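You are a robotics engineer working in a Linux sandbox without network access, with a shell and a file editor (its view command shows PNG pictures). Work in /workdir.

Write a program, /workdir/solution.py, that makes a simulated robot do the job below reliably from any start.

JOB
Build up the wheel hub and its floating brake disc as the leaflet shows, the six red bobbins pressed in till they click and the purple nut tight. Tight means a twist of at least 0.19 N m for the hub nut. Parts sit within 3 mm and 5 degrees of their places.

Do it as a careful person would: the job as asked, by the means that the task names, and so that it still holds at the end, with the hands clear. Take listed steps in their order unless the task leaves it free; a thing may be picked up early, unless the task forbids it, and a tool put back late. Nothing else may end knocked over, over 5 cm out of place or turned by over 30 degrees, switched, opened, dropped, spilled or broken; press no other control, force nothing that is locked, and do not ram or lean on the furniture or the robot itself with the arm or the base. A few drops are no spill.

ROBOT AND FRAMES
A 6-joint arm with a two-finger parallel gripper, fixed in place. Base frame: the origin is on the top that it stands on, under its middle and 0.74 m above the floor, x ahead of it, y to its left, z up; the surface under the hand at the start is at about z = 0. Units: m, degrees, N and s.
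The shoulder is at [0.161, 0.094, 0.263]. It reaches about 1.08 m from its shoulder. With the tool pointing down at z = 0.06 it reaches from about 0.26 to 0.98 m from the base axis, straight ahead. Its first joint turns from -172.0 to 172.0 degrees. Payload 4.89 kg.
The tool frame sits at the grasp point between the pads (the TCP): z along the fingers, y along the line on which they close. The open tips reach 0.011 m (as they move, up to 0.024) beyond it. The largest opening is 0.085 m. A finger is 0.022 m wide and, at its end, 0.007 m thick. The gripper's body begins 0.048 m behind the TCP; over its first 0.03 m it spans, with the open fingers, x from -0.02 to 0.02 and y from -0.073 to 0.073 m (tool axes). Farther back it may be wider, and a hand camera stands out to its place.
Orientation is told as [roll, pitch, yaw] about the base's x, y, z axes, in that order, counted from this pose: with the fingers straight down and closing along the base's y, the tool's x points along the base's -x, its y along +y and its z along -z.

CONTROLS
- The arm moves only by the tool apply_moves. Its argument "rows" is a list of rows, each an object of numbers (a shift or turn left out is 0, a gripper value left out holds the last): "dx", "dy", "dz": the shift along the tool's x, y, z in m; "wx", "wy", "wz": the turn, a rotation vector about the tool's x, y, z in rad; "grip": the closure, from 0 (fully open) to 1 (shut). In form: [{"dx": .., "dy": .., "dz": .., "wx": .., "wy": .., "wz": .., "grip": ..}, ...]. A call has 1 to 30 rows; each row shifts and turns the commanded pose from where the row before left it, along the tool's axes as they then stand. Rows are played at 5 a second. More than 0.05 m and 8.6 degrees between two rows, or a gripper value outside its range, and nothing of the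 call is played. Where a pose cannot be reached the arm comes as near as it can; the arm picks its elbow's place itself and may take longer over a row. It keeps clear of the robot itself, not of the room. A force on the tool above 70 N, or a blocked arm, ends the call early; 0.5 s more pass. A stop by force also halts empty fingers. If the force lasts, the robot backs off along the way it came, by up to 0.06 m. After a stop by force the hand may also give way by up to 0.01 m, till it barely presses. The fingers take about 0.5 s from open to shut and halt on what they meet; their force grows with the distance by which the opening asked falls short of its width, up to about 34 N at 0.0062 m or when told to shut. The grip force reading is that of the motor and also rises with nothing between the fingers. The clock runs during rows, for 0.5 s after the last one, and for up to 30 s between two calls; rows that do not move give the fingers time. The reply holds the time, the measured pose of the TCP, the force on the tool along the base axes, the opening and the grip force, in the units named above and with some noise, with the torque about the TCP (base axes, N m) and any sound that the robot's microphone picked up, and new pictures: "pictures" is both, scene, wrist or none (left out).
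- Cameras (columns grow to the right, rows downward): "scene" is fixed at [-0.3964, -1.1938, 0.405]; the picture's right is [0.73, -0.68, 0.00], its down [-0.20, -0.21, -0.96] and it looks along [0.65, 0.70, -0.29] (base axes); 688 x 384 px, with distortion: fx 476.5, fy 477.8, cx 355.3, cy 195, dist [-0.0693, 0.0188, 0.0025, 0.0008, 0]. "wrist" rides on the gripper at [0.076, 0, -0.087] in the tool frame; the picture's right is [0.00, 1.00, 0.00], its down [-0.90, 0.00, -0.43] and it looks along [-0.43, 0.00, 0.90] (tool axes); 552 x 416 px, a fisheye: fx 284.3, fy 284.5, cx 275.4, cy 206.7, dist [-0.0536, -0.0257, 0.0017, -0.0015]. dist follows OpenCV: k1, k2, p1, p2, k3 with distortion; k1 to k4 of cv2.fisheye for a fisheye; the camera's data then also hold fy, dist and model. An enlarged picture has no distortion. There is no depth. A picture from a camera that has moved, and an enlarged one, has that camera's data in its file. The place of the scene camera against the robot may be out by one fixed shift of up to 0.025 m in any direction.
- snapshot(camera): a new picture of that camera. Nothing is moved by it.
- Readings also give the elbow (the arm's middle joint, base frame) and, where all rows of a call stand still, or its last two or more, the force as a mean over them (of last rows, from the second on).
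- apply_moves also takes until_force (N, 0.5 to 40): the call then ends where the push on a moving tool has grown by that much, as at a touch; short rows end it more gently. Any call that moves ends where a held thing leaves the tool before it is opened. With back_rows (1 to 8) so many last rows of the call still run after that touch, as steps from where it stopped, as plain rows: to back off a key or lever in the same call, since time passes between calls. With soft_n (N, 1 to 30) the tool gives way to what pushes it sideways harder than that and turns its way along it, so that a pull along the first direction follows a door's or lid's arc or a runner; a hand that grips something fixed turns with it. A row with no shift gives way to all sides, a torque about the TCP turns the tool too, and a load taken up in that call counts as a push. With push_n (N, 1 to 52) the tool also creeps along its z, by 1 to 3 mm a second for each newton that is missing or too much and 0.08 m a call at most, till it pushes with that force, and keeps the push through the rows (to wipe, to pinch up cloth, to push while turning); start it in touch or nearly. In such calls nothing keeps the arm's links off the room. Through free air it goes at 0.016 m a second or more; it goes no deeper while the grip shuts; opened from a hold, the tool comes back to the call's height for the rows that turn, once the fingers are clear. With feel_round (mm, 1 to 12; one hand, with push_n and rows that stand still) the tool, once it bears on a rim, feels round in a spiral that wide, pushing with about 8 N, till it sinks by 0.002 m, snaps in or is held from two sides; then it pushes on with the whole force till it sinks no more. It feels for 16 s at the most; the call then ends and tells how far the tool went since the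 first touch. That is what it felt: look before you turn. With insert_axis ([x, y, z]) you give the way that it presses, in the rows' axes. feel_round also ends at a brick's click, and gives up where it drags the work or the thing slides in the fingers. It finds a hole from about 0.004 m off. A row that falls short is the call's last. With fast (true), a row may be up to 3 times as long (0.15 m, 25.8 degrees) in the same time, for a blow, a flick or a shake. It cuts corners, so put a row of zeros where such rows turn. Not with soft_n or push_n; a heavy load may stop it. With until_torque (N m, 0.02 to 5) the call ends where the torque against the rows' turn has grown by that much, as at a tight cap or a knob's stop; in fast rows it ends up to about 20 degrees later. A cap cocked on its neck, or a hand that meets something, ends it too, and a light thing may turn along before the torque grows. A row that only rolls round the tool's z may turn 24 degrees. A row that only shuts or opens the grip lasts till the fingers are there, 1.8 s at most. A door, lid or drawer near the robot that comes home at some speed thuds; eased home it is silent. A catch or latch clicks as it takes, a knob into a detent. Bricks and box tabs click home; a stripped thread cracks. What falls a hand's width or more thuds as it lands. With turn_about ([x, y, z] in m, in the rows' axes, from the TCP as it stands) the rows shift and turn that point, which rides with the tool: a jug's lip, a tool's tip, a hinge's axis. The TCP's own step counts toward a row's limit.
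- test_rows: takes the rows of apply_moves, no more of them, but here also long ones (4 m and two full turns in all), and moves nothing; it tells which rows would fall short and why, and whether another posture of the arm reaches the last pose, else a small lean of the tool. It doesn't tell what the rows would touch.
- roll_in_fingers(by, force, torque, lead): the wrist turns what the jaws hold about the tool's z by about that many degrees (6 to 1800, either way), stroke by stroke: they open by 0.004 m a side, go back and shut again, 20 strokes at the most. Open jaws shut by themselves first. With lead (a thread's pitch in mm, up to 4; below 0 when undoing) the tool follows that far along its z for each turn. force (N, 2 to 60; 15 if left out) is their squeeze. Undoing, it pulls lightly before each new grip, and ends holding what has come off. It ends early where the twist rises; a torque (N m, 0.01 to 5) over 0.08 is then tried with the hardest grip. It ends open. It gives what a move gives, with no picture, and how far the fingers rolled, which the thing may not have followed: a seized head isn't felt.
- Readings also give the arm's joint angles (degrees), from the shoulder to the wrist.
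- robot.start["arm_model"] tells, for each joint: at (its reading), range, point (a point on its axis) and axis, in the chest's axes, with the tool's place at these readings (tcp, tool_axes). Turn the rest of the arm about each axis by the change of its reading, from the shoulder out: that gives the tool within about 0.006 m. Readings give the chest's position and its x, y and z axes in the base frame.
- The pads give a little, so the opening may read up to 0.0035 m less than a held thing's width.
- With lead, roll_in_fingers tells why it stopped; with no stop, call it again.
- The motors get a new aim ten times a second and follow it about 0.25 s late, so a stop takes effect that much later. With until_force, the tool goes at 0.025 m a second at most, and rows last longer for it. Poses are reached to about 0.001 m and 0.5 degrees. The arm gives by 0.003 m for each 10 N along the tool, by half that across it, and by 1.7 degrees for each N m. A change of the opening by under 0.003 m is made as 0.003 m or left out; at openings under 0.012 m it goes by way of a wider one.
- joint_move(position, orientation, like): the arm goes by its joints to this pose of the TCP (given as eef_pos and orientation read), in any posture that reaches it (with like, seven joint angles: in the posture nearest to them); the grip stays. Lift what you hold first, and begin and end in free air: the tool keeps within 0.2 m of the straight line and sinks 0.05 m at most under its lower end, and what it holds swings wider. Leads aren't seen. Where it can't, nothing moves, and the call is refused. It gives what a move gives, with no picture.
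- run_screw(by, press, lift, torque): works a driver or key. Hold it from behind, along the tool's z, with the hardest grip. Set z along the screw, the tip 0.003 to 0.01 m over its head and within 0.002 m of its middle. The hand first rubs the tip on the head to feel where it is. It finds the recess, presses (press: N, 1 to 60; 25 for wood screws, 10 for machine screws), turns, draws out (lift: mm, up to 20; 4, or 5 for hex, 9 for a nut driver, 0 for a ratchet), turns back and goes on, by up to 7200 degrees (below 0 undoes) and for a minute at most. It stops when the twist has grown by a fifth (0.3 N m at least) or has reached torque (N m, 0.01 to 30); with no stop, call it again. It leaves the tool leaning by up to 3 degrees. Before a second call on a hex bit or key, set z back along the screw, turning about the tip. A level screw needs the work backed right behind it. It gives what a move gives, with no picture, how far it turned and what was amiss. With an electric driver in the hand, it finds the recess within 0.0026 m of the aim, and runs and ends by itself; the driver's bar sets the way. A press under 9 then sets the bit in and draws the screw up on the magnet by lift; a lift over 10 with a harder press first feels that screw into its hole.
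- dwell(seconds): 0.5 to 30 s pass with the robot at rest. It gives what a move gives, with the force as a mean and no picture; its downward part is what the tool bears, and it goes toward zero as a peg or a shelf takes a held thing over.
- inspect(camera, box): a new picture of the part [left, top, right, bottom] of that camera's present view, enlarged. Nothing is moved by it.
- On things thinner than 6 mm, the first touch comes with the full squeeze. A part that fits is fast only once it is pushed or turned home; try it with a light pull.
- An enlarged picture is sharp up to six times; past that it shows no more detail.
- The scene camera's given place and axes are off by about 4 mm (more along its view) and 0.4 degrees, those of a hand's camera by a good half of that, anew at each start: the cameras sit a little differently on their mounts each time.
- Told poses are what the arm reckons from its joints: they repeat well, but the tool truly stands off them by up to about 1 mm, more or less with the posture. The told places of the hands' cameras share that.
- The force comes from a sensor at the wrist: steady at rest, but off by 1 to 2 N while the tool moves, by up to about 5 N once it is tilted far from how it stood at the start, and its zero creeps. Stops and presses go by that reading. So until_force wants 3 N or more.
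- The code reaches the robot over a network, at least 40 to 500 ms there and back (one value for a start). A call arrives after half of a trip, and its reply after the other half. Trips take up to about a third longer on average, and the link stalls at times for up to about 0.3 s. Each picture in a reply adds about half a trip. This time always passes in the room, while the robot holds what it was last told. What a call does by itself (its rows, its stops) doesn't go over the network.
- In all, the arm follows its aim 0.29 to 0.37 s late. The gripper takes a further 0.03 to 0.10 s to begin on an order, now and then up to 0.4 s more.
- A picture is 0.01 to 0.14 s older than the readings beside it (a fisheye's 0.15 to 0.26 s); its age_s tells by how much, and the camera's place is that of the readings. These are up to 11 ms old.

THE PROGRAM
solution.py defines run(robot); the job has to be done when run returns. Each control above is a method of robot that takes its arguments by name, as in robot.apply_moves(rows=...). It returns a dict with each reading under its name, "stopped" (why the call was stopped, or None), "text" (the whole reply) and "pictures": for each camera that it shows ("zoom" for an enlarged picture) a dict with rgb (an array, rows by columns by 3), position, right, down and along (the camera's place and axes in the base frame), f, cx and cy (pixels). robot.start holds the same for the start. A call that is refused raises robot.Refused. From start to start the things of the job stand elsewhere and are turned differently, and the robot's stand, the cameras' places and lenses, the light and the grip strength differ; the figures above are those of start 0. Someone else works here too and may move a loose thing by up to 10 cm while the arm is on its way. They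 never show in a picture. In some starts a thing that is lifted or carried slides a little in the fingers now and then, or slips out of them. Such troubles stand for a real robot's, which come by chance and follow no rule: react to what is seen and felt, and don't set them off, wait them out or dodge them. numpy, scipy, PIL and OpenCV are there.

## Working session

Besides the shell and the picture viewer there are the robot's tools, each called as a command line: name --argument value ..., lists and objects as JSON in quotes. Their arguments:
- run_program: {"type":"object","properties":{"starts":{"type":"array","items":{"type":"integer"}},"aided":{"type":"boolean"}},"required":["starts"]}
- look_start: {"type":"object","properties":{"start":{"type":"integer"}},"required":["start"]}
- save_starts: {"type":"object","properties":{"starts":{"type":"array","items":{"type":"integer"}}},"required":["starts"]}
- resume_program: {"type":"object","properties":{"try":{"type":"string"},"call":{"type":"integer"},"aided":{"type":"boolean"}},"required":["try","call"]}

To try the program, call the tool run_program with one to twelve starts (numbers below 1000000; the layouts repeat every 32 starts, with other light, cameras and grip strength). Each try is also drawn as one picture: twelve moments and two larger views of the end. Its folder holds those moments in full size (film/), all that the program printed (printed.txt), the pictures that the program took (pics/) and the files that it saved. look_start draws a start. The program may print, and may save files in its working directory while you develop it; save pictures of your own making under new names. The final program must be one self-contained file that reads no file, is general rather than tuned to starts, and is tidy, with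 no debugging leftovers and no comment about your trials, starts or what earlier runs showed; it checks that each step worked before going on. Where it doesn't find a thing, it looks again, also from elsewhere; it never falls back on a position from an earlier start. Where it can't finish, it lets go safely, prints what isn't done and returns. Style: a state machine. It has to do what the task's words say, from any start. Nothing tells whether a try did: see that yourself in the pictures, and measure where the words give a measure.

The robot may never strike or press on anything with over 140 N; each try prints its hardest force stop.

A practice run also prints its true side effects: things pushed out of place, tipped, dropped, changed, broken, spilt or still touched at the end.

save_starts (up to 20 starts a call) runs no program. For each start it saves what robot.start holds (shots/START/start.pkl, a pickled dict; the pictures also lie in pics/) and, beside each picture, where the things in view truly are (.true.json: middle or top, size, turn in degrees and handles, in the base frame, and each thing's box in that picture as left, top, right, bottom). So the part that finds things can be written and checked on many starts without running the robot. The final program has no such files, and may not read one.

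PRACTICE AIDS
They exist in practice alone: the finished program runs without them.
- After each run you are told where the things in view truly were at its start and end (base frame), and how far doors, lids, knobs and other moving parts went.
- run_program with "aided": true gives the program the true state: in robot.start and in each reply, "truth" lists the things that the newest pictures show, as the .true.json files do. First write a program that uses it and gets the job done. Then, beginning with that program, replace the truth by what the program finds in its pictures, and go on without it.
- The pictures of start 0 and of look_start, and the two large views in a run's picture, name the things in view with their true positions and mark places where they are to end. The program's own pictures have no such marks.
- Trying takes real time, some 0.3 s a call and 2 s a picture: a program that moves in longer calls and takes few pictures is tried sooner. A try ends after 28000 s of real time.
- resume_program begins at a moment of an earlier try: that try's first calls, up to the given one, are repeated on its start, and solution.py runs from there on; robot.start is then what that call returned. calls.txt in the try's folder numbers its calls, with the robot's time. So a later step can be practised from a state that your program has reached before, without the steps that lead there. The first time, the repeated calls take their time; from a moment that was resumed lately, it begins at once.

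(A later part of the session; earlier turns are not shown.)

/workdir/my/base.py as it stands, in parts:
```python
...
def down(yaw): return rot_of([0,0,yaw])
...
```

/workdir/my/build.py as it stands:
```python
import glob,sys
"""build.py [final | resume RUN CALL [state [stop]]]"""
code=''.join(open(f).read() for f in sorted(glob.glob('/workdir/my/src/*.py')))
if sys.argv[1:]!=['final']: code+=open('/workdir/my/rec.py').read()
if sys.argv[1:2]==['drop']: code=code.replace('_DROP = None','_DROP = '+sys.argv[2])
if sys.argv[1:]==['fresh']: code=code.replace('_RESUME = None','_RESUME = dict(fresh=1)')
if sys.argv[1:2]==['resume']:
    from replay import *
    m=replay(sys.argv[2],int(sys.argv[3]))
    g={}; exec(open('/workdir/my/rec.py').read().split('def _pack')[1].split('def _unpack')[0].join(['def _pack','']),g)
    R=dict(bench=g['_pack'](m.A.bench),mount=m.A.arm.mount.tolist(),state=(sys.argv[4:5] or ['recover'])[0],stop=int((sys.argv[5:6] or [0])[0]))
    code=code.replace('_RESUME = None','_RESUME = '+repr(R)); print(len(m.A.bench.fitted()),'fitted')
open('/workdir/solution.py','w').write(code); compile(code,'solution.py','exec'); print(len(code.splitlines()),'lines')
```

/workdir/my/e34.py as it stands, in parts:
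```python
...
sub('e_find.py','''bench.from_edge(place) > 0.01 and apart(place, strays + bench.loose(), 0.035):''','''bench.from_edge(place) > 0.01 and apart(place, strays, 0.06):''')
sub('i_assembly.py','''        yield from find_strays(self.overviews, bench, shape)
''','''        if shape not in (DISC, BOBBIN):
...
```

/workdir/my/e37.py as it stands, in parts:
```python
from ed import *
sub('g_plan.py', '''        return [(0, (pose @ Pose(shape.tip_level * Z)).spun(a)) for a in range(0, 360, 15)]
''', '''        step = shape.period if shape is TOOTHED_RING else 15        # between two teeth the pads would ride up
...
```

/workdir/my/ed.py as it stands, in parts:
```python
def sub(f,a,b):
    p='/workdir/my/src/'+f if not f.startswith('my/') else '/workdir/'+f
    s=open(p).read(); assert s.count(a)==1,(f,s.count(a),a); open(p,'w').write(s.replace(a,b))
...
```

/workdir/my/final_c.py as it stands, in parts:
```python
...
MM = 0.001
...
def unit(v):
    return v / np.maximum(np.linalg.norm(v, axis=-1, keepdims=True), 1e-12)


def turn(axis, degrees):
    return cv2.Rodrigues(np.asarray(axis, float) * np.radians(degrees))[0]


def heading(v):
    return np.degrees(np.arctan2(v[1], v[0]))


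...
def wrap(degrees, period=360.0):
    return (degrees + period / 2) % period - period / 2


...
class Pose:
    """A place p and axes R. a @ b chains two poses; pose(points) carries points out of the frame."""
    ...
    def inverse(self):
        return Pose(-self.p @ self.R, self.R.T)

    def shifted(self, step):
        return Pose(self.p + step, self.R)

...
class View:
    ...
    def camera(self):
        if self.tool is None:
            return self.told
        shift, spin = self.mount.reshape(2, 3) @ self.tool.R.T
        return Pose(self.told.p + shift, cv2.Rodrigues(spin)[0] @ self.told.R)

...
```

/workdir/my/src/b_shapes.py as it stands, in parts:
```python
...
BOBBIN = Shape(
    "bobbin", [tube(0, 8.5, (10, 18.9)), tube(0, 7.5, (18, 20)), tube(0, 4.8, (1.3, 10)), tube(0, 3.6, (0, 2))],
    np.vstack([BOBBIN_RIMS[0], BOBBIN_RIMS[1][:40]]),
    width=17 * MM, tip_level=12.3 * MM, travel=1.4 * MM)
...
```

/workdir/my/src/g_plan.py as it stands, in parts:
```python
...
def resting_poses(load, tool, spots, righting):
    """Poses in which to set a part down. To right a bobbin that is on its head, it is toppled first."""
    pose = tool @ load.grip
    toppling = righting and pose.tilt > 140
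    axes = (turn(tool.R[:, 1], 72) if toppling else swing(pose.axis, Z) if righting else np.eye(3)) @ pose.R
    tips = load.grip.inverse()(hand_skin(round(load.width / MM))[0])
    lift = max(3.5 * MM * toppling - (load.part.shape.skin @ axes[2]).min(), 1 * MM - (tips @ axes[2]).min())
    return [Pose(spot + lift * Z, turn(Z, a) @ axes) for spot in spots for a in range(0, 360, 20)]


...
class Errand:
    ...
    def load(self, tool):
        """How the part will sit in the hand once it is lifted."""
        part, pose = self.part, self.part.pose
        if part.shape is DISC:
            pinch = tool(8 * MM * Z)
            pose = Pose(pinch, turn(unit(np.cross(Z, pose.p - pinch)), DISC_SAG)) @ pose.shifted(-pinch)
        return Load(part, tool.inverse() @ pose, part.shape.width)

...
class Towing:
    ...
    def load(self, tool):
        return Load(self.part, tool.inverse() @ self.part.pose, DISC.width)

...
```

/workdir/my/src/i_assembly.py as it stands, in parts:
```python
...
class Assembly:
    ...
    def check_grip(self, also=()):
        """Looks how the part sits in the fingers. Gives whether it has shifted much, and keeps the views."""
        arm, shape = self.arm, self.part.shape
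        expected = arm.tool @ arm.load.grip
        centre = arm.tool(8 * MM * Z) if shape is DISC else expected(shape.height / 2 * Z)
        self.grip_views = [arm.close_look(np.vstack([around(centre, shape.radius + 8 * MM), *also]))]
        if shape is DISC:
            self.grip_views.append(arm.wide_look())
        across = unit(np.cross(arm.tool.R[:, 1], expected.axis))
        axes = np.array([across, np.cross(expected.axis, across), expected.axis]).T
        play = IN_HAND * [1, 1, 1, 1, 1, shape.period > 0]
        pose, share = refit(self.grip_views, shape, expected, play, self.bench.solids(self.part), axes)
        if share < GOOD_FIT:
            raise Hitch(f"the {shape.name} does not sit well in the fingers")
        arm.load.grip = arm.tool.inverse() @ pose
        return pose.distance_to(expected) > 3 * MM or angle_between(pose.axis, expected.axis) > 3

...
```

```bash
cd /workdir/my; cat > e38.py <<'EOF'
from ed import *
sub('g_plan.py','''    """Poses in which to set a part down. To right a bobbin that is on its head, it is toppled first."""
    pose = tool @ load.grip
    toppling = righting and pose.tilt > 140
''','''    """Poses in which to set a part down.

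    To right a bobbin that is on its head, it is toppled first. One that stays on its side is laid across the arm's
    reach, which is how it is easiest to right.
    """
    pose = tool @ load.grip
    toppling, lying = righting and pose.tilt > 140, not righting and 40 < pose.tilt < 140
''')
sub('g_plan.py','''    return [Pose(spot + lift * Z, turn(Z, a) @ axes) for spot in spots for a in range(0, 360, 20)]
''','''    poses = [Pose(spot + lift * Z, turn(Z, a) @ axes) for spot in spots for a in range(0, 360, 20)]
    return [pose for pose in poses if not lying or 75 < abs(wrap(heading(pose.axis) - heading(pose.p))) < 125]
''')
sub('i_assembly.py','''        arm.load.grip = arm.tool.inverse() @ pose
        return pose.distance_to''','''        if shape is BOBBIN:         # too small for one view to tell its distance
            line = unit(pose.p - self.grip_views[0].camera.p)
            farther = (pose.p - expected.p) @ line
            pose = pose.shifted((np.clip(farther, -3 * MM, 3 * MM) - farther) * line)
        arm.load.grip = arm.tool.inverse() @ pose
        return pose.distance_to''')
EOF
python3 e38.py; cd ..; python3 my/build.py resume 061_start367 428 recover 8; python3 my/lint.py; grep -n "^428\|^ *428" runs/061_start367/calls.txt; sed -n 1,5p runs/061_start367/calls.txt; cat my/rec.py
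```

```text
6 fitted
2275 lines
2149 lines; >100:214 >110:81 >120:0 >130:0
428:428 822.4 s apply_moves
1 0.2 s test_rows
2 4.1 s apply_moves
3 4.3 s test_rows
4 6.7 s apply_moves
5 6.8 s snapshot


# ======================= development only =======================
import pickle as _pk, time as _tm
_RESUME = None
_TRUTH = []
_DROP = None
_ARMED = []
def _ps(p): return f"({p.p[0]*1000:.1f},{p.p[1]*1000:.1f},{p.p[2]*1000:.1f})y{p.yaw:.1f}t{p.tilt:.1f}"
class _Rec:
    def __init__(s, robot):
        s.r, s.start, s.Refused, s.log, s.n, s.t = robot, robot.start, robot.Refused, [], 0, 0
        s.keep('start', {}, robot.start)
    def keep(s, name, kw, r):
        q = dict(r); q['pictures'] = {c: {k: v for k, v in p.items() if k != 'rgb'} for c, p in (r.get('pictures') or {}).items()}
        s.log.append((name, kw, q))
    def __getattr__(s, name):
        def call(**kw):
            if name == 'apply_moves' and _ARMED and _ARMED[0] <= len(kw['rows']):
                k, width = _ARMED[0], _ARMED[1]; _ARMED.clear()
                rows = [dict(row) for row in kw['rows'][:k + 2]] + [{}] * 2; rows[k - 1]['grip'] = closure(width + 0.012)
                s.r.apply_moves(**dict(kw, rows=rows))
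                r = dict(s.r.apply_moves(rows=[{'dz': -0.03}] + [{}] * 2)); r = dict(s.r.apply_moves(rows=[{'grip': 1}])); r['stopped'] = 'it left the tool'
                s.keep(name, kw, r); s.n += 1; print(f"      #{s.n} DROP at {r['eef_pos']}"); return r
            if name == 'apply_moves' and _ARMED: _ARMED[0] -= len(kw['rows'])
            r = getattr(s.r, name)(**kw); s.keep(name, kw, r); s.n += 1; s.t = r.get('time', s.t)
            if r.get('truth') and r.get('pictures'): _TRUTH[:] = r['truth']
            heard = [l for l in r['text'].splitlines() if l.startswith('heard')]
            if name == 'test_rows':
                pass
            elif r.get('stopped') or heard or name == 'roll_in_fingers':
                print(f"      #{s.n} p={r['eef_pos']} F={r['contact_force']} M={r['moment']}", (r['stopped'] or '')[:70], *heard)
            return r
        return call
def _wrap():
    g = globals()
    def state(name):
        f = getattr(Assembly, name)
        def w(self):
            t = _tm.process_time(); n = self.robot.n
            if name not in ('choose', 'accept', 'pick', 'lift', 'report'): print(f"#{n} {self.robot.t:.0f}s {name} {self.part.shape.name if self.part else ''}")
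            r = f(self)
            if name == 'calibrate': print('   hub', _ps(self.bench.hub), 'mount', (self.arm.mount[:3]*1000).round(1), np.degrees(self.arm.mount[3:]).round(2))
            if name == 'take_stock':
                inv = self.bench.hub.inverse()
                print('  ', ' '.join(f"{p.shape.name[:4]}{(p.pose.p*1000).round().astype(int).tolist()}".replace(', ', ',') for p in self.bench.loose()))
                print('  ', *[f"{k.name} {_ps(inv @ v)}" for k, v in self.bench.furniture.items()])
            if name == 'approach' and r == self.pick: print(f"   {type(self.errand).__name__ if not isinstance(self.errand, Errand) else 'fit' if self.errand.spots is None else 'park'} lean {lean_of(self.berth.tool):.0f} yaw {self.berth.tool.yaw:.0f} open {self.berth.opening*1000:.0f} cost {self.berth.cost:.0f}")
            if name in ('lower', 'park'): print('   left at', _ps(self.part.pose), 'goal', _ps(self.goal))
            if _tm.process_time() - t > 12: print(f'   cpu {_tm.process_time() - t:.0f}s')
            return r
        w.__name__ = name; setattr(Assembly, name, w)
    for name in 'seek_hub survey calibrate take_stock search choose examine approach pick lift tow drag carry lower park press tighten accept recover withdraw report'.split(): state(name)
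    def fit(name):
        f = g[name]
        def w(views, shape, pose, *a, **k):
            r = f(views, shape, pose, *a, **k)
            d = (r[0].p - pose.p) * 1000
            e = ''
            mid = r[0](Z * shape.height / 2)
            T = [t for t in _TRUTH if shape.name.split()[-1] in t['name'] and ('spacer' in t['name']) == (shape is SPACER) and math.dist(t['centre'], mid) < 0.03]
            if T:
                t = min(T, key=lambda t: math.dist(t['centre'], mid)); e = f" err={((mid - t['centre']) * 1000).round(1).tolist()}".replace(', ', ',')
            print(f"   {name[:3]} {shape.name[:4]} {_ps(r[0])} d={d.round(1).tolist()} a={angle_between(r[0].axis, pose.axis):.1f} s={r[1]:.2f}".replace(', ', ',') + e)
            if _HOOK: _HOOK(name, views, shape, pose, r, a, k)
            return r
        g[name] = w
    fit('recognise'); fit('refit')
    f = Assembly.sight
    def sight(self, goal):
        r = f(self, goal); print('   sight', ((r.p - goal.p) * 1000).round(2)); return r
    Assembly.sight = sight
_HOOK = None
_wrap()
def _pack(b):
    P = lambda p: (p.p.tolist(), p.R.tolist())
    return (P(b.hub), {k.name: P(v) for k, v in b.furniture.items()}, [(p.shape.name, P(p.pose), p.examined, p.fitted) for p in b.parts], b.edge.tolist())
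def _unpack(s):
    S = {v.name: v for v in globals().values() if isinstance(v, Shape)}; P = lambda p: Pose(p[0], np.array(p[1]))
    return Bench(P(s[0]), {S[k]: P(v) for k, v in s[1].items()}, [Part(S[n], P(p), e, f) for n, p, e, f in s[2]], edge=np.array(s[3], np.float32))
def _begin(r):
    A = Assembly(r)
    if _DROP:
        left, random, travel, carry, accept0 = dict(_DROP), np.random.default_rng(int(abs(r.start['eef_pos'][0]) * 1e4) + int(r.start['pictures']['scene']['f'] * 10) if 'scene' in r.start['pictures'] else 0), A.arm.travel, A.carry, A.accept
        def dropping(path):
            A.arm.travel = travel
            shift, degrees = (0.014, 3.5) if A.part.shape is DISC else (0.022, 5)
            if 'over' in left:
                travel(path); r = random.uniform(*left['over']) * MM
                path = [path[-1].shifted(r * bearing_to(random.uniform(0, 360)) + random.uniform(0, 0.012) * Z)]; travel(path)
                _ARMED[:] = [1, A.arm.load.width]; print(f'      offset {r * 1000:.0f}'); return travel(path)
            total = sum(steps_between(a, b, shift, degrees) + 2 for a, b in zip([A.arm.aim] + path, path))
            _ARMED[:] = [max(1, int(total * random.uniform(left.get('from', 0.1), 0.95))), A.arm.load.width]
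            try: travel(path)
            finally: _ARMED.clear()
        def carry_():
            name = A.part.shape.name
            if left.get(name, 0) > 0 and A.errand.spots is None and (name not in ('bobbin', 'bearing') or random.random() < 0.6):
                left[name] -= 1; A.arm.travel = dropping; A.hitches = A.tries = 0
            return carry()
        carry_.__name__ = 'carry'; A.carry = carry_
        def accept_():
            n = accept0(); return A.report if len(A.bench.fitted()) >= left.get('stop', 99) else n
        accept_.__name__ = 'accept'; A.accept = accept_
    if _RESUME and 'bench' in _RESUME:
        A.bench, A.calibrated = _unpack(_RESUME['bench']), True
        A.arm.mount[:] = _RESUME['mount']
        A.seek_hub = getattr(A, _RESUME['state'])
        if _RESUME.get('stop'):
            acc = A.accept
            def accept():
                n = acc(); return A.report if len(A.bench.fitted()) >= _RESUME['stop'] else n
            A.accept = accept
    return A
def run(robot):
    import sys, io
    if _RESUME:
        s = dict(robot.dwell(seconds=0.5)); s['pictures'] = {c: robot.snapshot(camera=c)['pictures'][c] for c in (['wrist'] if 'bench' in _RESUME else ['scene', 'wrist'])}; robot.start = s
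    r = _Rec(robot)
    out, sys.stdout = sys.stdout, io.StringIO()
    try: _begin(r).run()
    finally:
        t, sys.stdout = sys.stdout.getvalue(), out
        open('dev.txt', 'w').write(t)
        print(' | '.join(l[9:60] if l[0] == 'H' else l[:50] for l in t.splitlines() if l[:1] in 'HNT' and l and not (_DROP and 'slipped' in l))[-300:])
        _pk.dump(r.log, open('log.pkl', 'wb'))End('end')
```

resume_program --try "061_start367" --call 428

```text
start 367: the program ran to its end; ended at 1255 s after 219 calls; force stops 0; side effects: none; picture: runs/062_start367/film.png
truly, at the start (base frame, m): disc carrier middle [0.322, -0.553, 0.01], turned 143.0 degrees; floating brake disc middle [0.256, -0.141, 0.024], turned -90.0 degrees; toothed ring middle [0.438, -0.403, 0.005], turned 105.0 degrees; wheel bearing middle [0.49, -0.853, 0.005], turned 106.0 degrees; bearing spacer middle [0.288, -0.875, 0.008], turned 166.0 degrees; wheel bearing middle [0.323, -0.735, 0.005], turned -8.0 degrees; disc bobbin middle [0.32, -0.301, 0.01], turned 59.0 degrees; disc bobbin middle [0.04, -0.387, 0.01], turned -130.0 degrees; disc bobbin middle [0.437, -0.33, 0.01], turned 103.0 degrees; disc bobbin middle [0.263, -0.34, 0.018], turned 160.0 degrees; disc bobbin middle [0.33, -0.674, 0.01], turned 155.0 degrees; disc bobbin middle [0.252, -0.677, 0.01], turned 11.0 degrees; hub nut middle [0.04, -0.681, 0.006], turned -60.0 degrees; leaflet middle [0.589, -0.41, 0.133], turned -90.0 degrees; disc rest middle [0.256, -0.141, 0.011], turned -98.0 degrees
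truly, at the end (base frame, m): disc carrier middle [0.33, -0.41, 0.046], turned 150.0 degrees; floating brake disc middle [0.33, -0.41, 0.043], turned 90.0 degrees; toothed ring middle [0.43, -0.691, 0.005], turned 104.0 degrees; wheel bearing middle [0.49, -0.853, 0.005], turned 106.0 degrees; bearing spacer middle [0.288, -0.875, 0.008], turned 166.0 degrees; wheel bearing middle [0.323, -0.735, 0.005], turned -8.0 degrees; disc bobbin middle [0.385, -0.379, 0.045], turned -62.0 degrees; disc bobbin middle [0.275, -0.441, 0.045], turned -129.0 degrees; disc bobbin middle [0.276, -0.378, 0.045], turned 71.0 degrees; disc bobbin middle [0.33, -0.347, 0.045], turned 160.0 degrees; disc bobbin middle [0.33, -0.473, 0.045], turned 170.0 degrees; disc bobbin middle [0.385, -0.442, 0.045], turned 12.0 degrees; hub nut middle [0.04, -0.681, 0.006], turned -60.0 degrees; bobbin board middle [0.18, -0.41, 0.009], turned -90.0 degrees; disc rest middle [0.256, -0.141, 0.011], turned -98.0 degrees; leaflet middle [0.589, -0.41, 0.133], turned -90.0 degrees
Not finished: None. Not fitted: toothed ring, bear
```

```bash
cd /workdir; cut -c1-170 runs/062_start367/dev.txt | grep -v "^      #"; python3 my/build.py
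```

```text
#0 0s recover 
#1 828s survey 
#21 858s take_stock 
   bobb[576,-143,0] bobb[464,-139,0] toot[430,-692,0] bear[490,-852,0] bear[323,-735,0] spac[288,-876,0] nut[41,-681,0]
   leaflet (161.3,0.4,0.0)y0.0t0.0 bobbin board (-149.3,0.6,0.0)y0.1t0.0 disc rest (-74.0,269.8,0.0)y82.3t0.0
#21 858s examine bobbin
   rec bobb (451.4,-135.5,8.4)y-18.6t89.7 d=[-12.7,3.7,8.4] a=89.7 s=0.88
#27 885s approach bobbin
   park lean 0 yaw -20 open 31 cost 0
   ref bobb (451.5,-135.1,8.4)y-19.6t89.7 d=[0.1,0.4,0.0] a=1.0 s=0.80
#36 907s carry bobbin
   ref bobb (491.6,-91.6,36.6)y-100.3t90.0 d=[0.4,0.4,-0.8] a=0.6 s=0.97
#39 912s park bobbin
   left at (490.1,-91.7,8.5)y-100.4t90.0 goal (490.8,-91.6,8.4)y-99.6t89.7
#43 922s examine bobbin
   rec bobb (490.1,-92.3,8.2)y-100.3t90.0 d=[-0.0,-0.6,-0.2] a=0.3 s=0.93
#51 936s approach bobbin
   park lean 28 yaw 80 open 31 cost 0
   ref bobb (490.1,-92.4,8.2)y-100.4t90.0 d=[-0.0,-0.1,0.0] a=0.1 s=0.84
#58 951s carry bobbin
   ref bobb (431.7,-152.1,30.2)y-79.7t0.8 d=[1.2,-0.9,0.5] a=0.7 s=0.90
#62 959s park bobbin
   left at (431.0,-151.5,0.7)y-79.7t0.7 goal (430.7,-151.5,0.0)y-79.9t0.0
#66 968s examine bobbin
   rec bobb (429.9,-152.0,-0.5)y-0.0t0.1 d=[-1.1,-0.5,-1.3] a=0.6 s=0.90
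#74 985s approach bobbin
   fit lean 0 yaw -105 open 31 cost 0
   ref bobb (430.0,-151.8,-0.5)y0.0t0.0 d=[0.1,0.2,0.0] a=0.0 s=0.88
#81 998s carry bobbin
   ref bobb (385.2,-380.6,67.1)y0.0t0.1 d=[0.9,0.1,1.3] a=0.2 s=0.80
#84 1003s lower bobbin
   ref bobb (384.9,-380.1,50.3)y0.0t0.1 d=[-0.5,-0.4,-0.8] a=0.1 s=0.78
   sight [ 0.39 -0.17  0.  ]
   left at (385.0,-379.9,36.4)y0.0t0.0 goal (384.6,-379.7,36.4)y0.0t0.0
#94 1020s press bobbin
#103 1034s examine bobbin
   rec bobb (562.9,-140.3,6.3)y-21.5t78.2 d=[-13.1,3.0,6.2] a=78.2 s=0.41
   rec bobb (564.1,-141.2,3.8)y-15.4t66.6 d=[-12.0,2.0,3.8] a=66.6 s=0.90
#113 1056s approach bobbin
   park lean 30 yaw -15 open 31 cost 12
   ref bobb (563.8,-141.2,3.8)y-15.4t66.6 d=[-0.3,0.1,0.0] a=0.0 s=0.91
#122 1076s carry bobbin
   ref bobb (570.5,-90.9,34.5)y-95.2t68.3 d=[0.1,0.2,0.4] a=1.7 s=0.99
#126 1084s park bobbin
   left at (570.7,-91.2,4.2)y-95.3t68.4 goal (570.8,-91.8,3.9)y-95.4t66.6
#131 1095s examine bobbin
   rec bobb (570.7,-91.4,3.8)y-1.3t67.5 d=[0.1,-0.2,-0.4] a=1.1 s=0.94
#138 1106s approach bobbin
   park lean 0 yaw -94 open 31 cost 0
   ref bobb (570.9,-91.4,3.8)y-1.0t67.5 d=[0.2,-0.0,0.0] a=0.2 s=0.85
#145 1122s carry bobbin
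   ref bobb (551.5,-52.7,33.7)y-1.0t67.6 d=[0.7,0.1,0.0] a=0.5 s=0.90
#148 1125s park bobbin
   left at (550.7,-51.4,3.7)y-1.0t67.7 goal (550.9,-51.8,4.0)y-1.0t67.5
#152 1134s examine bobbin
   rec bobb (551.0,-52.0,3.7)y-40.5t67.3 d=[0.3,-0.5,-0.1] a=0.4 s=0.92
#159 1145s approach bobbin
   park lean 8 yaw 85 open 31 cost 0
   ref bobb (550.7,-51.8,3.7)y-40.3t67.3 d=[-0.2,0.2,0.0] a=0.2 s=0.83
#167 1163s carry bobbin
   ref bobb (590.8,-33.3,31.6)y20.0t0.7 d=[-0.6,-0.7,1.1] a=0.6 s=0.88
#170 1170s park bobbin
   left at (590.7,-32.0,1.2)y20.0t0.7 goal (590.9,-31.8,0.0)y20.0t0.0
#174 1179s examine bobbin
   rec bobb (591.5,-32.5,-0.5)y0.0t0.1 d=[0.8,-0.5,-1.7] a=0.6 s=0.87
#181 1192s approach bobbin
   fit lean 0 yaw 15 open 31 cost 0
   ref bobb (591.6,-32.4,-0.5)y0.0t0.0 d=[0.1,0.2,0.0] a=0.0 s=0.82
#188 1206s carry bobbin
   ref bobb (275.3,-380.3,68.5)y-0.1t0.5 d=[0.1,-1.0,0.8] a=0.2 s=0.88
#192 1215s lower bobbin
   ref bobb (276.1,-379.7,51.6)y-0.1t0.8 d=[0.2,0.2,-1.0] a=0.3 s=0.84
   sight [0.5  0.33 0.  ]
   left at (276.0,-379.3,36.4)y0.0t0.0 goal (275.5,-379.6,36.4)y0.0t0.0
#208 1240s press bobbin
Not finished: None. Not fitted: toothed ring, bearing, spacer, bearing, nut.
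2275 lines
```

run_program --starts '[376,377,378,379,380,381,382,383,384,385,386,387]'

```text
start 376: the program ran to its end; ended at 1309 s after 589 calls; force stops 0; side effects: none; picture: runs/063_start376/film.png
truly, at the start (base frame, m): disc carrier middle [0.131, 0.665, 0.01], turned 52.0 degrees; floating brake disc middle [-0.136, 0.278, 0.024], turned 45.0 degrees; toothed ring middle [0.272, 0.595, 0.005], turned 58.0 degrees; wheel bearing middle [0.391, 0.868, 0.005], turned -97.0 degrees; bearing spacer middle [0.192, 0.552, 0.008], turned -64.0 degrees; wheel bearing middle [0.407, 0.663, 0.005], turned 41.0 degrees; disc bobbin middle [0.002, 0.371, 0.01], turned -67.0 degrees; disc bobbin middle [0.257, 0.614, 0.019], turned 8.0 degrees; disc bobbin middle [0.305, 0.395, 0.01], turned -154.0 degrees; disc bobbin middle [-0.01, 0.442, 0.01], turned -117.0 degrees; disc bobbin middle [0.019, 0.234, 0.01], turned -114.0 degrees; disc bobbin middle [0.223, 0.359, 0.01], turned 110.0 degrees; hub nut middle [0.276, 0.795, 0.006], turned 57.0 degrees; bobbin board middle [0.163, 0.417, 0.009], turned 45.0 degrees; disc rest middle [-0.136, 0.278, 0.011], turned 37.0 degrees; leaflet middle [-0.126, 0.706, 0.133], turned 45.0 degrees
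truly, at the end (base frame, m): disc carrier middle [0.057, 0.523, 0.046], turned 45.0 degrees; floating brake disc middle [0.057, 0.523, 0.043], turned 105.0 degrees; toothed ring middle [0.057, 0.524, 0.06], turned 52.0 degrees; wheel bearing middle [0.057, 0.523, 0.094], turned -95.0 degrees; wheel bearing middle [0.057, 0.523, 0.069], turned 43.0 degrees; disc bobbin middle [0.012, 0.479, 0.045], turned -67.0 degrees; disc bobbin middle [0.101, 0.568, 0.045], turned 8.0 degrees; disc bobbin middle [0.073, 0.462, 0.045], turned -123.0 degrees; disc bobbin middle [-0.004, 0.54, 0.045], turned -117.0 degrees; disc bobbin middle [0.04, 0.584, 0.045], turned -69.0 degrees; disc bobbin middle [0.117, 0.507, 0.045], turned 110.0 degrees; hub nut middle [0.057, 0.523, 0.106], turned 61.0 degrees; leaflet middle [-0.126, 0.706, 0.133], turned 45.0 degrees; bobbin board middle [0.163, 0.417, 0.009], turned 45.0 degrees; disc rest middle [-0.136, 0.278, 0.011], turned 37.0 degrees
The hub is built up: all six bobbins have clicked

start 377: the program ran to its end; ended at 1307 s after 641 calls; force stops 0; side effects: none; picture: runs/063_start377/film.png
truly, at the start (base frame, m): disc carrier middle [0.704, 0.421, 0.01], turned 81.0 degrees; floating brake disc middle [0.1, 0.256, 0.024], turned 11.0 degrees; toothed ring middle [0.313, 0.017, 0.005], turned -118.0 degrees; wheel bearing middle [0.875, 0.226, 0.005], turned -108.0 degrees; bearing spacer middle [0.747, 0.269, 0.008], turned -118.0 degrees; wheel bearing middle [0.543, -0.027, 0.005], turned -124.0 degrees; disc bobbin middle [0.419, 0.223, 0.018], turned 72.0 degrees; disc bobbin middle [0.505, 0.084, 0.01], turned -11.0 degrees; disc bobbin middle [0.618, 0.257, 0.01], turned -40.0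 degrees; disc bobbin middle [0.317, 0.277, 0.01], turned -175.0 degrees; disc bobbin middle [0.244, 0.075, 0.01], turned 93.0 degrees; disc bobbin middle [0.465, 0.263, 0.018], turned 77.0 degrees; hub nut middle [0.838, 0.329, 0.006], turned 19.0 degrees; leaflet middle [0.376, 0.51, 0.133], turned 1.0 degrees
truly, at the end (base frame, m): disc carrier middle [0.41, 0.28, 0.046], turned 120.0 degrees; floating brake disc middle [0.41, 0.28, 0.043], turned 0.0 degrees; toothed ring middle [0.41, 0.28, 0.06], turned -94.0 degrees; wheel bearing middle [0.41, 0.28, 0.094], turned -107.0 degrees; bearing spacer middle [0.41, 0.28, 0.082], turned -118.0 degrees; wheel bearing middle [0.41, 0.28, 0.069], turned -123.0 degrees; disc bobbin middle [0.379, 0.226, 0.045], turned 72.0 degrees; disc bobbin middle [0.442, 0.225, 0.045], turned -10.0 degrees; disc bobbin middle [0.473, 0.28, 0.045], turned -40.0 degrees; disc bobbin middle [0.379, 0.335, 0.045], turned -131.0 degrees; disc bobbin middle [0.347, 0.28, 0.045], turned 136.0 degrees; disc bobbin middle [0.442, 0.335, 0.045], turned 91.0 degrees; hub nut middle [0.41, 0.28, 0.106], turned 14.0 degrees; bobbin board middle [0.41, 0.13, 0.009], turned 0.0 degrees
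The hub is built up: all six bobbins have clicked

start 378: the program ran to its end; ended at 1515 s after 675 calls; force stops 0; side effects: none; picture: runs/063_start378/film.png
truly, at the start (base frame, m): disc carrier middle [0.725, -0.173, 0.01], turned -31.0 degrees; floating brake disc middle [0.286, 0.117, 0.024], turned -53.0 degrees; toothed ring middle [0.802, -0.325, 0.005], turned -140.0 degrees; wheel bearing middle [0.46, -0.303, 0.005], turned -140.0 degrees; bearing spacer middle [0.864, -0.092, 0.008], turned -31.0 degrees; wheel bearing middle [0.556, -0.486, 0.005], turned -47.0 degrees; disc bobbin middle [0.408, -0.042, 0.008], turned 42.0 degrees; disc bobbin middle [0.635, -0.024, 0.01], turned 25.0 degrees; disc bobbin middle [0.594, -0.133, 0.01], turned -26.0 degrees; disc bobbin middle [0.464, -0.035, 0.018], turned 32.0 degrees; disc bobbin middle [0.608, -0.303, 0.01], turned -125.0 degrees; disc bobbin middle [0.61, -0.211, 0.01], turned -109.0 degrees; hub nut middle [0.978, -0.187, 0.006], turned -18.0 degrees; leaflet middle [0.706, 0.126, 0.133], turned -45.0 degrees; bobbin board middle [0.417, -0.163, 0.009], turned -45.0 degrees
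truly, at the end (base frame, m): disc carrier middle [0.523, -0.057, 0.046], turned -45.0 degrees; floating brake disc middle [0.523, -0.057, 0.043], turned 15.0 degrees; toothed ring middle [0.524, -0.057, 0.06], turned -146.0 degrees; wheel bearing middle [0.523, -0.057, 0.069], turned -141.0 degrees; bearing spacer middle [0.523, -0.056, 0.082], turned -30.0 degrees; wheel bearing middle [0.523, -0.057, 0.094], turned -31.0 degrees; disc bobbin middle [0.478, -0.012, 0.045], turned 64.0 degrees; disc bobbin middle [0.539, 0.004, 0.045], turned 39.0 degrees; disc bobbin middle [0.584, -0.04, 0.045], turned -56.0 degrees; disc bobbin middle [0.462, -0.073, 0.045], turned 62.0 degrees; disc bobbin middle [0.507, -0.118, 0.045], turned -127.0 degrees; disc bobbin middle [0.568, -0.101, 0.045], turned -124.0 degrees; hub nut middle [0.523, -0.057, 0.106], turned -11.0 degrees; bobbin board middle [0.417, -0.163, 0.009], turned -45.0 degrees; disc rest middle [0.286, 0.117, 0.011], turned -61.0 degrees; leaflet middle [0.706, 0.126, 0.133], turned -45.0 degrees
examine: the carrier is not where it was seen | The hub is built up: all six bobbins have clicked

start 379: the program ran to its end; ended at 1300 s after 594 calls; force stops 0; side effects: none; picture: runs/063_start379/film.png
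truly, at the start (base frame, m): disc carrier middle [0.39, -0.638, 0.01], turned -77.0 degrees; floating brake disc middle [0.241, -0.11, 0.024], turned -101.0 degrees; toothed ring middle [0.258, -0.526, 0.005], turned 84.0 degrees; wheel bearing middle [0.121, -0.619, 0.005], turned -154.0 degrees; bearing spacer middle [0.144, -0.717, 0.008], turned 80.0 degrees; wheel bearing middle [0.257, -0.716, 0.005], turned -161.0 degrees; disc bobbin middle [0.338, -0.263, 0.01], turned 103.0 degrees; disc bobbin middle [0.129, -0.428, 0.01], turned 112.0 degrees; disc bobbin middle [0.119, -0.497, 0.01], turned 30.0 degrees; disc bobbin middle [0.256, -0.416, 0.018], turned 86.0 degrees; disc bobbin middle [0.39, -0.301, 0.008], turned -109.0 degrees; disc bobbin middle [0.153, -0.797, 0.01], turned 14.0 degrees; hub nut middle [0.528, -0.732, 0.006], turned -109.0 degrees; leaflet middle [0.589, -0.41, 0.133], turned -90.0 degrees; disc rest middle [0.241, -0.11, 0.011], turned -109.0 degrees; bobbin board middle [0.18, -0.41, 0.009], turned -90.0 degrees
truly, at the end (base frame, m): disc carrier middle [0.33, -0.41, 0.046], turned -91.0 degrees; floating brake disc middle [0.33, -0.41, 0.043], turned -31.0 degrees; toothed ring middle [0.33, -0.41, 0.06], turned 88.0 degrees; wheel bearing middle [0.33, -0.41, 0.069], turned -150.0 degrees; bearing spacer middle [0.33, -0.41, 0.082], turned 96.0 degrees; wheel bearing middle [0.33, -0.41, 0.094], turned -158.0 degrees; disc bobbin middle [0.331, -0.347, 0.045], turned 102.0 degrees; disc bobbin middle [0.276, -0.378, 0.045], turned 111.0 degrees; disc bobbin middle [0.275, -0.441, 0.045], turned 63.0 degrees; disc bobbin middle [0.329, -0.473, 0.045], turned 86.0 degrees; disc bobbin middle [0.385, -0.379, 0.045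], turned 96.0 degrees; disc bobbin middle [0.384, -0.442, 0.045], turned 13.0 degrees; hub nut middle [0.33, -0.41, 0.106], turned -102.0 degrees; leaflet middle [0.589, -0.41, 0.133], turned -90.0 degrees; bobbin board middle [0.18, -0.41, 0.009], turned -90.0 degrees; disc rest middle [0.241, -0.11, 0.011], turned -109.0 degrees
The hub is built up: all six bobbins have clicked

start 380: the program ran to its end; ended at 1402 s after 611 calls; force stops 0; side effects: none; picture: runs/063_start380/film.png
truly, at the start (base frame, m): disc carrier middle [0.381, -0.71, 0.01], turned -50.0 degrees; floating brake disc middle [0.323, -0.175, 0.024], turned -112.0 degrees; toothed ring middle [0.098, -0.654, 0.005], turned 7.0 degrees; wheel bearing middle [0.428, -0.929, 0.005], turned -163.0 degrees; bearing spacer middle [0.239, -0.676, 0.008], turned -113.0 degrees; wheel bearing middle [0.161, -0.864, 0.005], turned -128.0 degrees; disc bobbin middle [0.346, -0.393, 0.018], turned 120.0 degrees; disc bobbin middle [0.435, -0.345, 0.01], turned 136.0 degrees; disc bobbin middle [0.35, -0.35, 0.01], turned 78.0 degrees; disc bobbin middle [0.106, -0.45, 0.01], turned 144.0 degrees; disc bobbin middle [0.368, -0.555, 0.01], turned 135.0 degrees; disc bobbin middle [0.119, -0.658, 0.019], turned -66.0 degrees; hub nut middle [0.558, -0.743, 0.006], turned -10.0 degrees; leaflet middle [0.589, -0.46, 0.133], turned -90.0 degrees; disc rest middle [0.323, -0.175, 0.011], turned -120.0 degrees
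truly, at the end (base frame, m): disc carrier middle [0.33, -0.46, 0.046], turned -90.0 degrees; floating brake disc middle [0.33, -0.46, 0.043], turned -150.0 degrees; toothed ring middle [0.33, -0.46, 0.06], turned 4.0 degrees; wheel bearing middle [0.33, -0.46, 0.094], turned -163.0 degrees; bearing spacer middle [0.33, -0.46, 0.082], turned -113.0 degrees; wheel bearing middle [0.33, -0.46, 0.069], turned -127.0 degrees; disc bobbin middle [0.33, -0.397, 0.045], turned 135.0 degrees; disc bobbin middle [0.385, -0.428, 0.045], turned 137.0 degrees; disc bobbin middle [0.385, -0.491, 0.045], turned 98.0 degrees; disc bobbin middle [0.275, -0.429, 0.045], turned 144.0 degrees; disc bobbin middle [0.33, -0.523, 0.045], turned 134.0 degrees; disc bobbin middle [0.276, -0.492, 0.045], turned -66.0 degrees; hub nut middle [0.33, -0.46, 0.106], turned 2.0 degrees; leaflet middle [0.589, -0.46, 0.133], turned -90.0 degrees; bobbin board middle [0.18, -0.46, 0.009], turned -90.0 degrees; disc rest middle [0.324, -0.175, 0.011], turned -120.0 degrees
The hub is built up: all six bobbins have clicked

start 381: the program ran to its end; ended at 1581 s after 674 calls; force stops 0; side effects: none; picture: runs/063_start381/film.png
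truly, at the start (base frame, m): disc carrier middle [0.276, -0.644, 0.01], turned 167.0 degrees; floating brake disc middle [0.239, -0.165, 0.024], turned -101.0 degrees; toothed ring middle [0.234, -0.819, 0.005], turned -122.0 degrees; wheel bearing middle [0.101, -0.902, 0.005], turned -157.0 degrees; bearing spacer middle [0.152, -0.629, 0.008], turned 3.0 degrees; wheel bearing middle [0.445, -0.761, 0.005], turned 23.0 degrees; disc bobbin middle [0.011, -0.686, 0.01], turned -130.0 degrees; disc bobbin middle [0.336, -0.52, 0.01], turned -153.0 degrees; disc bobbin middle [-0.03, -0.484, 0.01], turned -29.0 degrees; disc bobbin middle [0.094, -0.788, 0.01], turned 98.0 degrees; disc bobbin middle [0.153, -0.702, 0.01], turned 63.0 degrees; disc bobbin middle [0.146, -0.34, 0.01], turned -158.0 degrees; hub nut middle [0.41, -0.932, 0.006], turned 18.0 degrees; disc rest middle [0.239, -0.165, 0.011], turned -109.0 degrees
truly, at the end (base frame, m): disc carrier middle [0.23, -0.46, 0.046], turned 150.0 degrees; floating brake disc middle [0.23, -0.46, 0.043], turned -90.0 degrees; toothed ring middle [0.23, -0.46, 0.06], turned -129.0 degrees; wheel bearing middle [0.23, -0.46, 0.094], turned -157.0 degrees; bearing spacer middle [0.23, -0.46, 0.082], turned 2.0 degrees; wheel bearing middle [0.23, -0.46, 0.069], turned 23.0 degrees; disc bobbin middle [0.175, -0.428, 0.045], turned -116.0 degrees; disc bobbin middle [0.284, -0.429, 0.045], turned -60.0 degrees; disc bobbin middle [0.175, -0.491, 0.045], turned -30.0 degrees; disc bobbin middle [0.284, -0.492, 0.045], turned 128.0 degrees; disc bobbin middle [0.229, -0.523, 0.045], turned 33.0 degrees; disc bobbin middle [0.23, -0.397, 0.045], turned -159.0 degrees; hub nut middle [0.23, -0.46, 0.106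], turned 21.0 degrees; bobbin board middle [0.08, -0.46, 0.009], turned -90.0 degrees; disc rest middle [0.239, -0.165, 0.011], turned -109.0 degrees; leaflet middle [0.48, -0.462, 0.133], turned -91.0 degrees
pick: the fingers did not get hold of the bobbin | The hub is built up: all six bobbins have clicked

start 382: the program ran to its end; ended at 1372 s after 681 calls; force stops 0; side effects: none; picture: runs/063_start382/film.png
truly, at the start (base frame, m): disc carrier middle [0.729, -0.202, 0.01], turned -131.0 degrees; floating brake disc middle [0.306, 0.144, 0.024], turned -41.0 degrees; toothed ring middle [0.59, -0.161, 0.005], turned -25.0 degrees; wheel bearing middle [0.491, -0.341, 0.005], turned 60.0 degrees; bearing spacer middle [0.644, -0.344, 0.008], turned -13.0 degrees; wheel bearing middle [0.569, -0.47, 0.005], turned 156.0 degrees; disc bobbin middle [0.309, -0.202, 0.01], turned 57.0 degrees; disc bobbin middle [0.483, -0.155, 0.01], turned 100.0 degrees; disc bobbin middle [0.591, 0.056, 0.01], turned -26.0 degrees; disc bobbin middle [0.456, 0.075, 0.01], turned 81.0 degrees; disc bobbin middle [0.831, -0.29, 0.01], turned 28.0 degrees; disc bobbin middle [0.394, -0.241, 0.01], turned -53.0 degrees; hub nut middle [0.928, -0.202, 0.006], turned -176.0 degrees; leaflet middle [0.706, 0.126, 0.133], turned -45.0 degrees; bobbin board middle [0.417, -0.163, 0.009], turned -45.0 degrees
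truly, at the end (base frame, m): disc carrier middle [0.523, -0.057, 0.046], turned -45.0 degrees; floating brake disc middle [0.523, -0.057, 0.043], turned 15.0 degrees; toothed ring middle [0.524, -0.057, 0.06], turned -20.0 degrees; wheel bearing middle [0.523, -0.057, 0.069], turned 60.0 degrees; bearing spacer middle [0.523, -0.057, 0.082], turned -14.0 degrees; wheel bearing middle [0.524, -0.057, 0.094], turned 157.0 degrees; disc bobbin middle [0.462, -0.073, 0.045], turned 42.0 degrees; disc bobbin middle [0.568, -0.101, 0.045], turned 100.0 degrees; disc bobbin middle [0.539, 0.004, 0.045], turned 18.0 degrees; disc bobbin middle [0.479, -0.012, 0.045], turned 80.0 degrees; disc bobbin middle [0.584, -0.04, 0.045], turned -48.0 degrees; disc bobbin middle [0.507, -0.117, 0.045], turned -52.0 degrees; hub nut middle [0.523, -0.057, 0.106], turned -162.0 degrees; leaflet middle [0.706, 0.126, 0.133], turned -45.0 degrees; bobbin board middle [0.417, -0.163, 0.009], turned -45.0 degrees; disc rest middle [0.306, 0.145, 0.011], turned -49.0 degrees
pick: the carrier is no longer where it was | lift: the carrier slipped out of the fingers | lift: the brake disc slipped out of the fingers | The hub is built up: all six bobbins have clicked

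start 383: the program ran to its end; ended at 1297 s after 644 calls; force stops 0; side effects: none; picture: runs/063_start383/film.png
truly, at the start (base frame, m): disc carrier middle [0.327, -0.638, 0.01], turned -99.0 degrees; floating brake disc middle [0.272, -0.173, 0.024], turned -111.0 degrees; toothed ring middle [0.116, -0.785, 0.005], turned 11.0 degrees; wheel bearing middle [0.104, -0.691, 0.005], turned 60.0 degrees; bearing spacer middle [0.12, -0.907, 0.008], turned 22.0 degrees; wheel bearing middle [0.284, -0.903, 0.005], turned 105.0 degrees; disc bobbin middle [0.185, -0.473, 0.01], turned -166.0 degrees; disc bobbin middle [0.319, -0.347, 0.01], turned -19.0 degrees; disc bobbin middle [0.371, -0.484, 0.008], turned -99.0 degrees; disc bobbin middle [0.365, -0.337, 0.01], turned 49.0 degrees; disc bobbin middle [-0.009, -0.406, 0.01], turned -167.0 degrees; disc bobbin middle [0.322, -0.749, 0.01], turned -73.0 degrees; hub nut middle [0.551, -0.86, 0.006], turned -80.0 degrees; bobbin board middle [0.13, -0.46, 0.009], turned -90.0 degrees; leaflet middle [0.539, -0.46, 0.133], turned -90.0 degrees; disc rest middle [0.272, -0.173, 0.011], turned -119.0 degrees
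truly, at the end (base frame, m): disc carrier middle [0.28, -0.46, 0.046], turned -89.0 degrees; floating brake disc middle [0.28, -0.46, 0.043], turned -30.0 degrees; toothed ring middle [0.28, -0.46, 0.06], turned 16.0 degrees; wheel bearing middle [0.28, -0.46, 0.069], turned 60.0 degrees; bearing spacer middle [0.28, -0.46, 0.082], turned 22.0 degrees; wheel bearing middle [0.28, -0.46, 0.094], turned 106.0 degrees; disc bobbin middle [0.281, -0.523, 0.045], turned -164.0 degrees; disc bobbin middle [0.279, -0.397, 0.045], turned -18.0 degrees; disc bobbin middle [0.225, -0.429, 0.045], turned -175.0 degrees; disc bobbin middle [0.334, -0.428, 0.045], turned 50.0 degrees; disc bobbin middle [0.335, -0.491, 0.045], turned -137.0 degrees; disc bobbin middle [0.226, -0.492, 0.045], turned -74.0 degrees; hub nut middle [0.28, -0.46, 0.106], turned -76.0 degrees; leaflet middle [0.539, -0.46, 0.133], turned -90.0 degrees; bobbin board middle [0.13, -0.46, 0.009], turned -90.0 degrees; disc rest middle [0.272, -0.173, 0.011], turned -119.0 degrees
The hub is built up: all six bobbins have clicked

start 384: the program ran to its end; ended at 1679 s after 746 calls; force stops 0; side effects: none; picture: runs/063_start384/film.png
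truly, at the start (base frame, m): disc carrier middle [0.257, -0.612, 0.01], turned -72.0 degrees; floating brake disc middle [0.248, -0.293, 0.024], turned -73.0 degrees; toothed ring middle [-0.027, -0.582, 0.005], turned 69.0 degrees; wheel bearing middle [0.388, -0.808, 0.005], turned 41.0 degrees; bearing spacer middle [0.188, -0.911, 0.008], turned 169.0 degrees; wheel bearing middle [0.024, -0.714, 0.005], turned -151.0 degrees; disc bobbin middle [0.128, -0.507, 0.01], turned 147.0 degrees; disc bobbin middle [0.146, -0.589, 0.01], turned 12.0 degrees; disc bobbin middle [0.329, -0.478, 0.01], turned 77.0 degrees; disc bobbin middle [0.12, -0.64, 0.01], turned -86.0 degrees; disc bobbin middle [0.031, -0.23, 0.01], turned -100.0 degrees; disc bobbin middle [0.024, -0.412, 0.01], turned -24.0 degrees; hub nut middle [0.127, -0.805, 0.006], turned -169.0 degrees; disc rest middle [0.248, -0.293, 0.011], turned -81.0 degrees; leaflet middle [0.489, -0.46, 0.133], turned -90.0 degrees; bobbin board middle [0.08, -0.46, 0.009], turned -90.0 degrees
truly, at the end (base frame, m): disc carrier middle [0.23, -0.46, 0.046], turned -90.0 degrees; floating brake disc middle [0.23, -0.46, 0.043], turned -30.0 degrees; toothed ring middle [0.23, -0.46, 0.06], turned 69.0 degrees; wheel bearing middle [0.23, -0.46, 0.094], turned 40.0 degrees; bearing spacer middle [0.23, -0.46, 0.082], turned 170.0 degrees; wheel bearing middle [0.23, -0.46, 0.069], turned -151.0 degrees; disc bobbin middle [0.285, -0.429, 0.045], turned 147.0 degrees; disc bobbin middle [0.23, -0.523, 0.045], turned 13.0 degrees; disc bobbin middle [0.285, -0.492, 0.045], turned -13.0 degrees; disc bobbin middle [0.176, -0.492, 0.045], turned -86.0 degrees; disc bobbin middle [0.23, -0.397, 0.045], turned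 -64.0 degrees; disc bobbin middle [0.175, -0.429, 0.045], turned 5.0 degrees; hub nut middle [0.23, -0.46, 0.106], turned -158.0 degrees; leaflet middle [0.489, -0.46, 0.133], turned -90.0 degrees; disc rest middle [0.248, -0.294, 0.011], turned -81.0 degrees; bobbin board middle [0.08, -0.46, 0.009], turned -90.0 degrees
pick: the fingers did not get hold of the bobbin | carry: the brake disc has turned in the fingers | The hub is built up: all six bobbins have clicked

start 385: the program ran to its end; ended at 1496 s after 699 calls; force stops 0; side effects: none; picture: runs/063_start385/film.png
truly, at the start (base frame, m): disc carrier middle [0.668, -0.133, 0.01], turned 29.0 degrees; floating brake disc middle [0.341, 0.106, 0.024], turned -45.0 degrees; toothed ring middle [0.708, -0.281, 0.005], turned 121.0 degrees; wheel bearing middle [0.879, -0.328, 0.005], turned -91.0 degrees; bearing spacer middle [0.893, -0.17, 0.008], turned -133.0 degrees; wheel bearing middle [0.781, -0.364, 0.005], turned -22.0 degrees; disc bobbin middle [0.422, -0.013, 0.01], turned -75.0 degrees; disc bobbin middle [0.533, -0.204, 0.01], turned -11.0 degrees; disc bobbin middle [0.456, -0.056, 0.018], turned -131.0 degrees; disc bobbin middle [0.572, -0.246, 0.01], turned 88.0 degrees; disc bobbin middle [0.501, -0.317, 0.01], turned 38.0 degrees; disc bobbin middle [0.762, -0.249, 0.01], turned -125.0 degrees; hub nut middle [0.665, -0.374, 0.006], turned -137.0 degrees; disc rest middle [0.341, 0.106, 0.011], turned -53.0 degrees; leaflet middle [0.706, 0.126, 0.133], turned -45.0 degrees
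truly, at the end (base frame, m): 
carry: the bobbin slipped out of the fingers | carry: the nut slipped out of the fingers | The hub is built up: all six bobbins have clicked

start 386: the program ran to its end; ended at 1553 s after 685 calls; force stops 0; side effects: none; picture: runs/063_start386/film.png
truly, at the start (base frame, m): disc carrier middle [0.391, -0.734, 0.01], turned -77.0 degrees; floating brake disc middle [0.299, -0.143, 0.024], turned -76.0 degrees; toothed ring middle [0.302, -0.579, 0.005], turned -84.0 degrees; wheel bearing middle [0.12, -0.81, 0.005], turned 172.0 degrees; bearing spacer middle [0.321, -0.924, 0.008], turned 150.0 degrees; wheel bearing middle [0.228, -0.857, 0.005], turned -76.0 degrees; disc bobbin middle [0.444, -0.483, 0.01], turned -130.0 degrees; disc bobbin middle [0.107, -0.39, 0.01], turned 96.0 degrees; disc bobbin middle [0.102, -0.718, 0.01], turned 76.0 degrees; disc bobbin middle [0.115, -0.594, 0.01], turned 21.0 degrees; disc bobbin middle [0.148, -0.702, 0.01], turned 89.0 degrees; disc bobbin middle [0.322, -0.344, 0.01], turned -25.0 degrees; hub nut middle [0.529, -0.77, 0.006], turned 45.0 degrees
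truly, at the end (base frame, m): disc carrier middle [0.33, -0.46, 0.046], turned -90.0 degrees; floating brake disc middle [0.33, -0.46, 0.043], turned -30.0 degrees; toothed ring middle [0.33, -0.46, 0.06], turned -77.0 degrees; wheel bearing middle [0.33, -0.46, 0.069], turned 176.0 degrees; bearing spacer middle [0.33, -0.46, 0.082], turned 151.0 degrees; wheel bearing middle [0.33, -0.46, 0.094], turned -75.0 degrees; disc bobbin middle [0.385, -0.429, 0.045], turned -129.0 degrees; disc bobbin middle [0.276, -0.428, 0.045], turned 111.0 degrees; disc bobbin middle [0.385, -0.492, 0.045], turned 61.0 degrees; disc bobbin middle [0.275, -0.491, 0.045], turned 20.0 degrees; disc bobbin middle [0.33, -0.523, 0.045], turned 90.0 degrees; disc bobbin middle [0.33, -0.397, 0.045], turned -29.0 degrees; hub nut middle [0.33, -0.46, 0.106], turned 43.0 degrees; bobbin board middle [0.18, -0.46, 0.009], turned -90.0 degrees; disc rest middle [0.299, -0.143, 0.011], turned -84.0 degrees; leaflet middle [0.589, -0.46, 0.133], turned -90.0 degrees
pick: the fingers did not get hold of the bobbin | The hub is built up: all six bobbins have clicked

start 387: the program ran to its end; ended at 1300 s after 608 calls; force stops 0; side effects: none; picture: runs/063_start387/film.png
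truly, at the start (base frame, m): disc carrier middle [0.64, -0.17, 0.01], turned -25.0 degrees; floating brake disc middle [0.302, 0.087, 0.024], turned -44.0 degrees; toothed ring middle [0.666, -0.415, 0.005], turned 175.0 degrees; wheel bearing middle [0.393, -0.376, 0.005], turned 12.0 degrees; bearing spacer middle [0.742, -0.27, 0.008], turned 55.0 degrees; wheel bearing middle [0.782, -0.448, 0.005], turned 69.0 degrees; disc bobbin middle [0.261, -0.21, 0.01], turned -92.0 degrees; disc bobbin middle [0.432, -0.004, 0.01], turned -42.0 degrees; disc bobbin middle [0.527, -0.042, 0.018], turned -13.0 degrees; disc bobbin middle [0.524, -0.371, 0.01], turned -147.0 degrees; disc bobbin middle [0.627, -0.326, 0.01], turned -104.0 degrees; disc bobbin middle [0.516, -0.233, 0.01], turned 99.0 degrees; hub nut middle [0.948, -0.239, 0.006], turned 142.0 degrees; bobbin board middle [0.382, -0.198, 0.009], turned -45.0 degrees; leaflet middle [0.671, 0.091, 0.133], turned -45.0 degrees
truly, at the end (base frame, m): disc carrier middle [0.488, -0.092, 0.046], turned -45.0 degrees; floating brake disc middle [0.488, -0.092, 0.043], turned -45.0 degrees; toothed ring middle [0.488, -0.092, 0.06], turned 179.0 degrees; wheel bearing middle [0.488, -0.092, 0.069], turned 14.0 degrees; bearing spacer middle [0.488, -0.092, 0.082], turned 59.0 degrees; wheel bearing middle [0.488, -0.092, 0.094], turned 69.0 degrees; disc bobbin middle [0.471, -0.153, 0.045], turned -108.0 degrees; disc bobbin middle [0.427, -0.108, 0.045], turned 10.0 degrees; disc bobbin middle [0.505, -0.031, 0.045], turned -14.0 degrees; disc bobbin middle [0.444, -0.047, 0.045], turned -146.0 degrees; disc bobbin middle [0.549, -0.076, 0.045], turned -104.0 degrees; disc bobbin middle [0.532, -0.137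, 0.045], turned 99.0 degrees; hub nut middle [0.488, -0.092, 0.106], turned 156.0 degrees; leaflet middle [0.671, 0.091, 0.133], turned -45.0 degrees; bobbin board middle [0.382, -0.198, 0.009], turned -45.0 degrees; disc rest middle [0.302, 0.087, 0.011], turned -52.0 degrees
The hub is built up: all six bobbins have clicked
```

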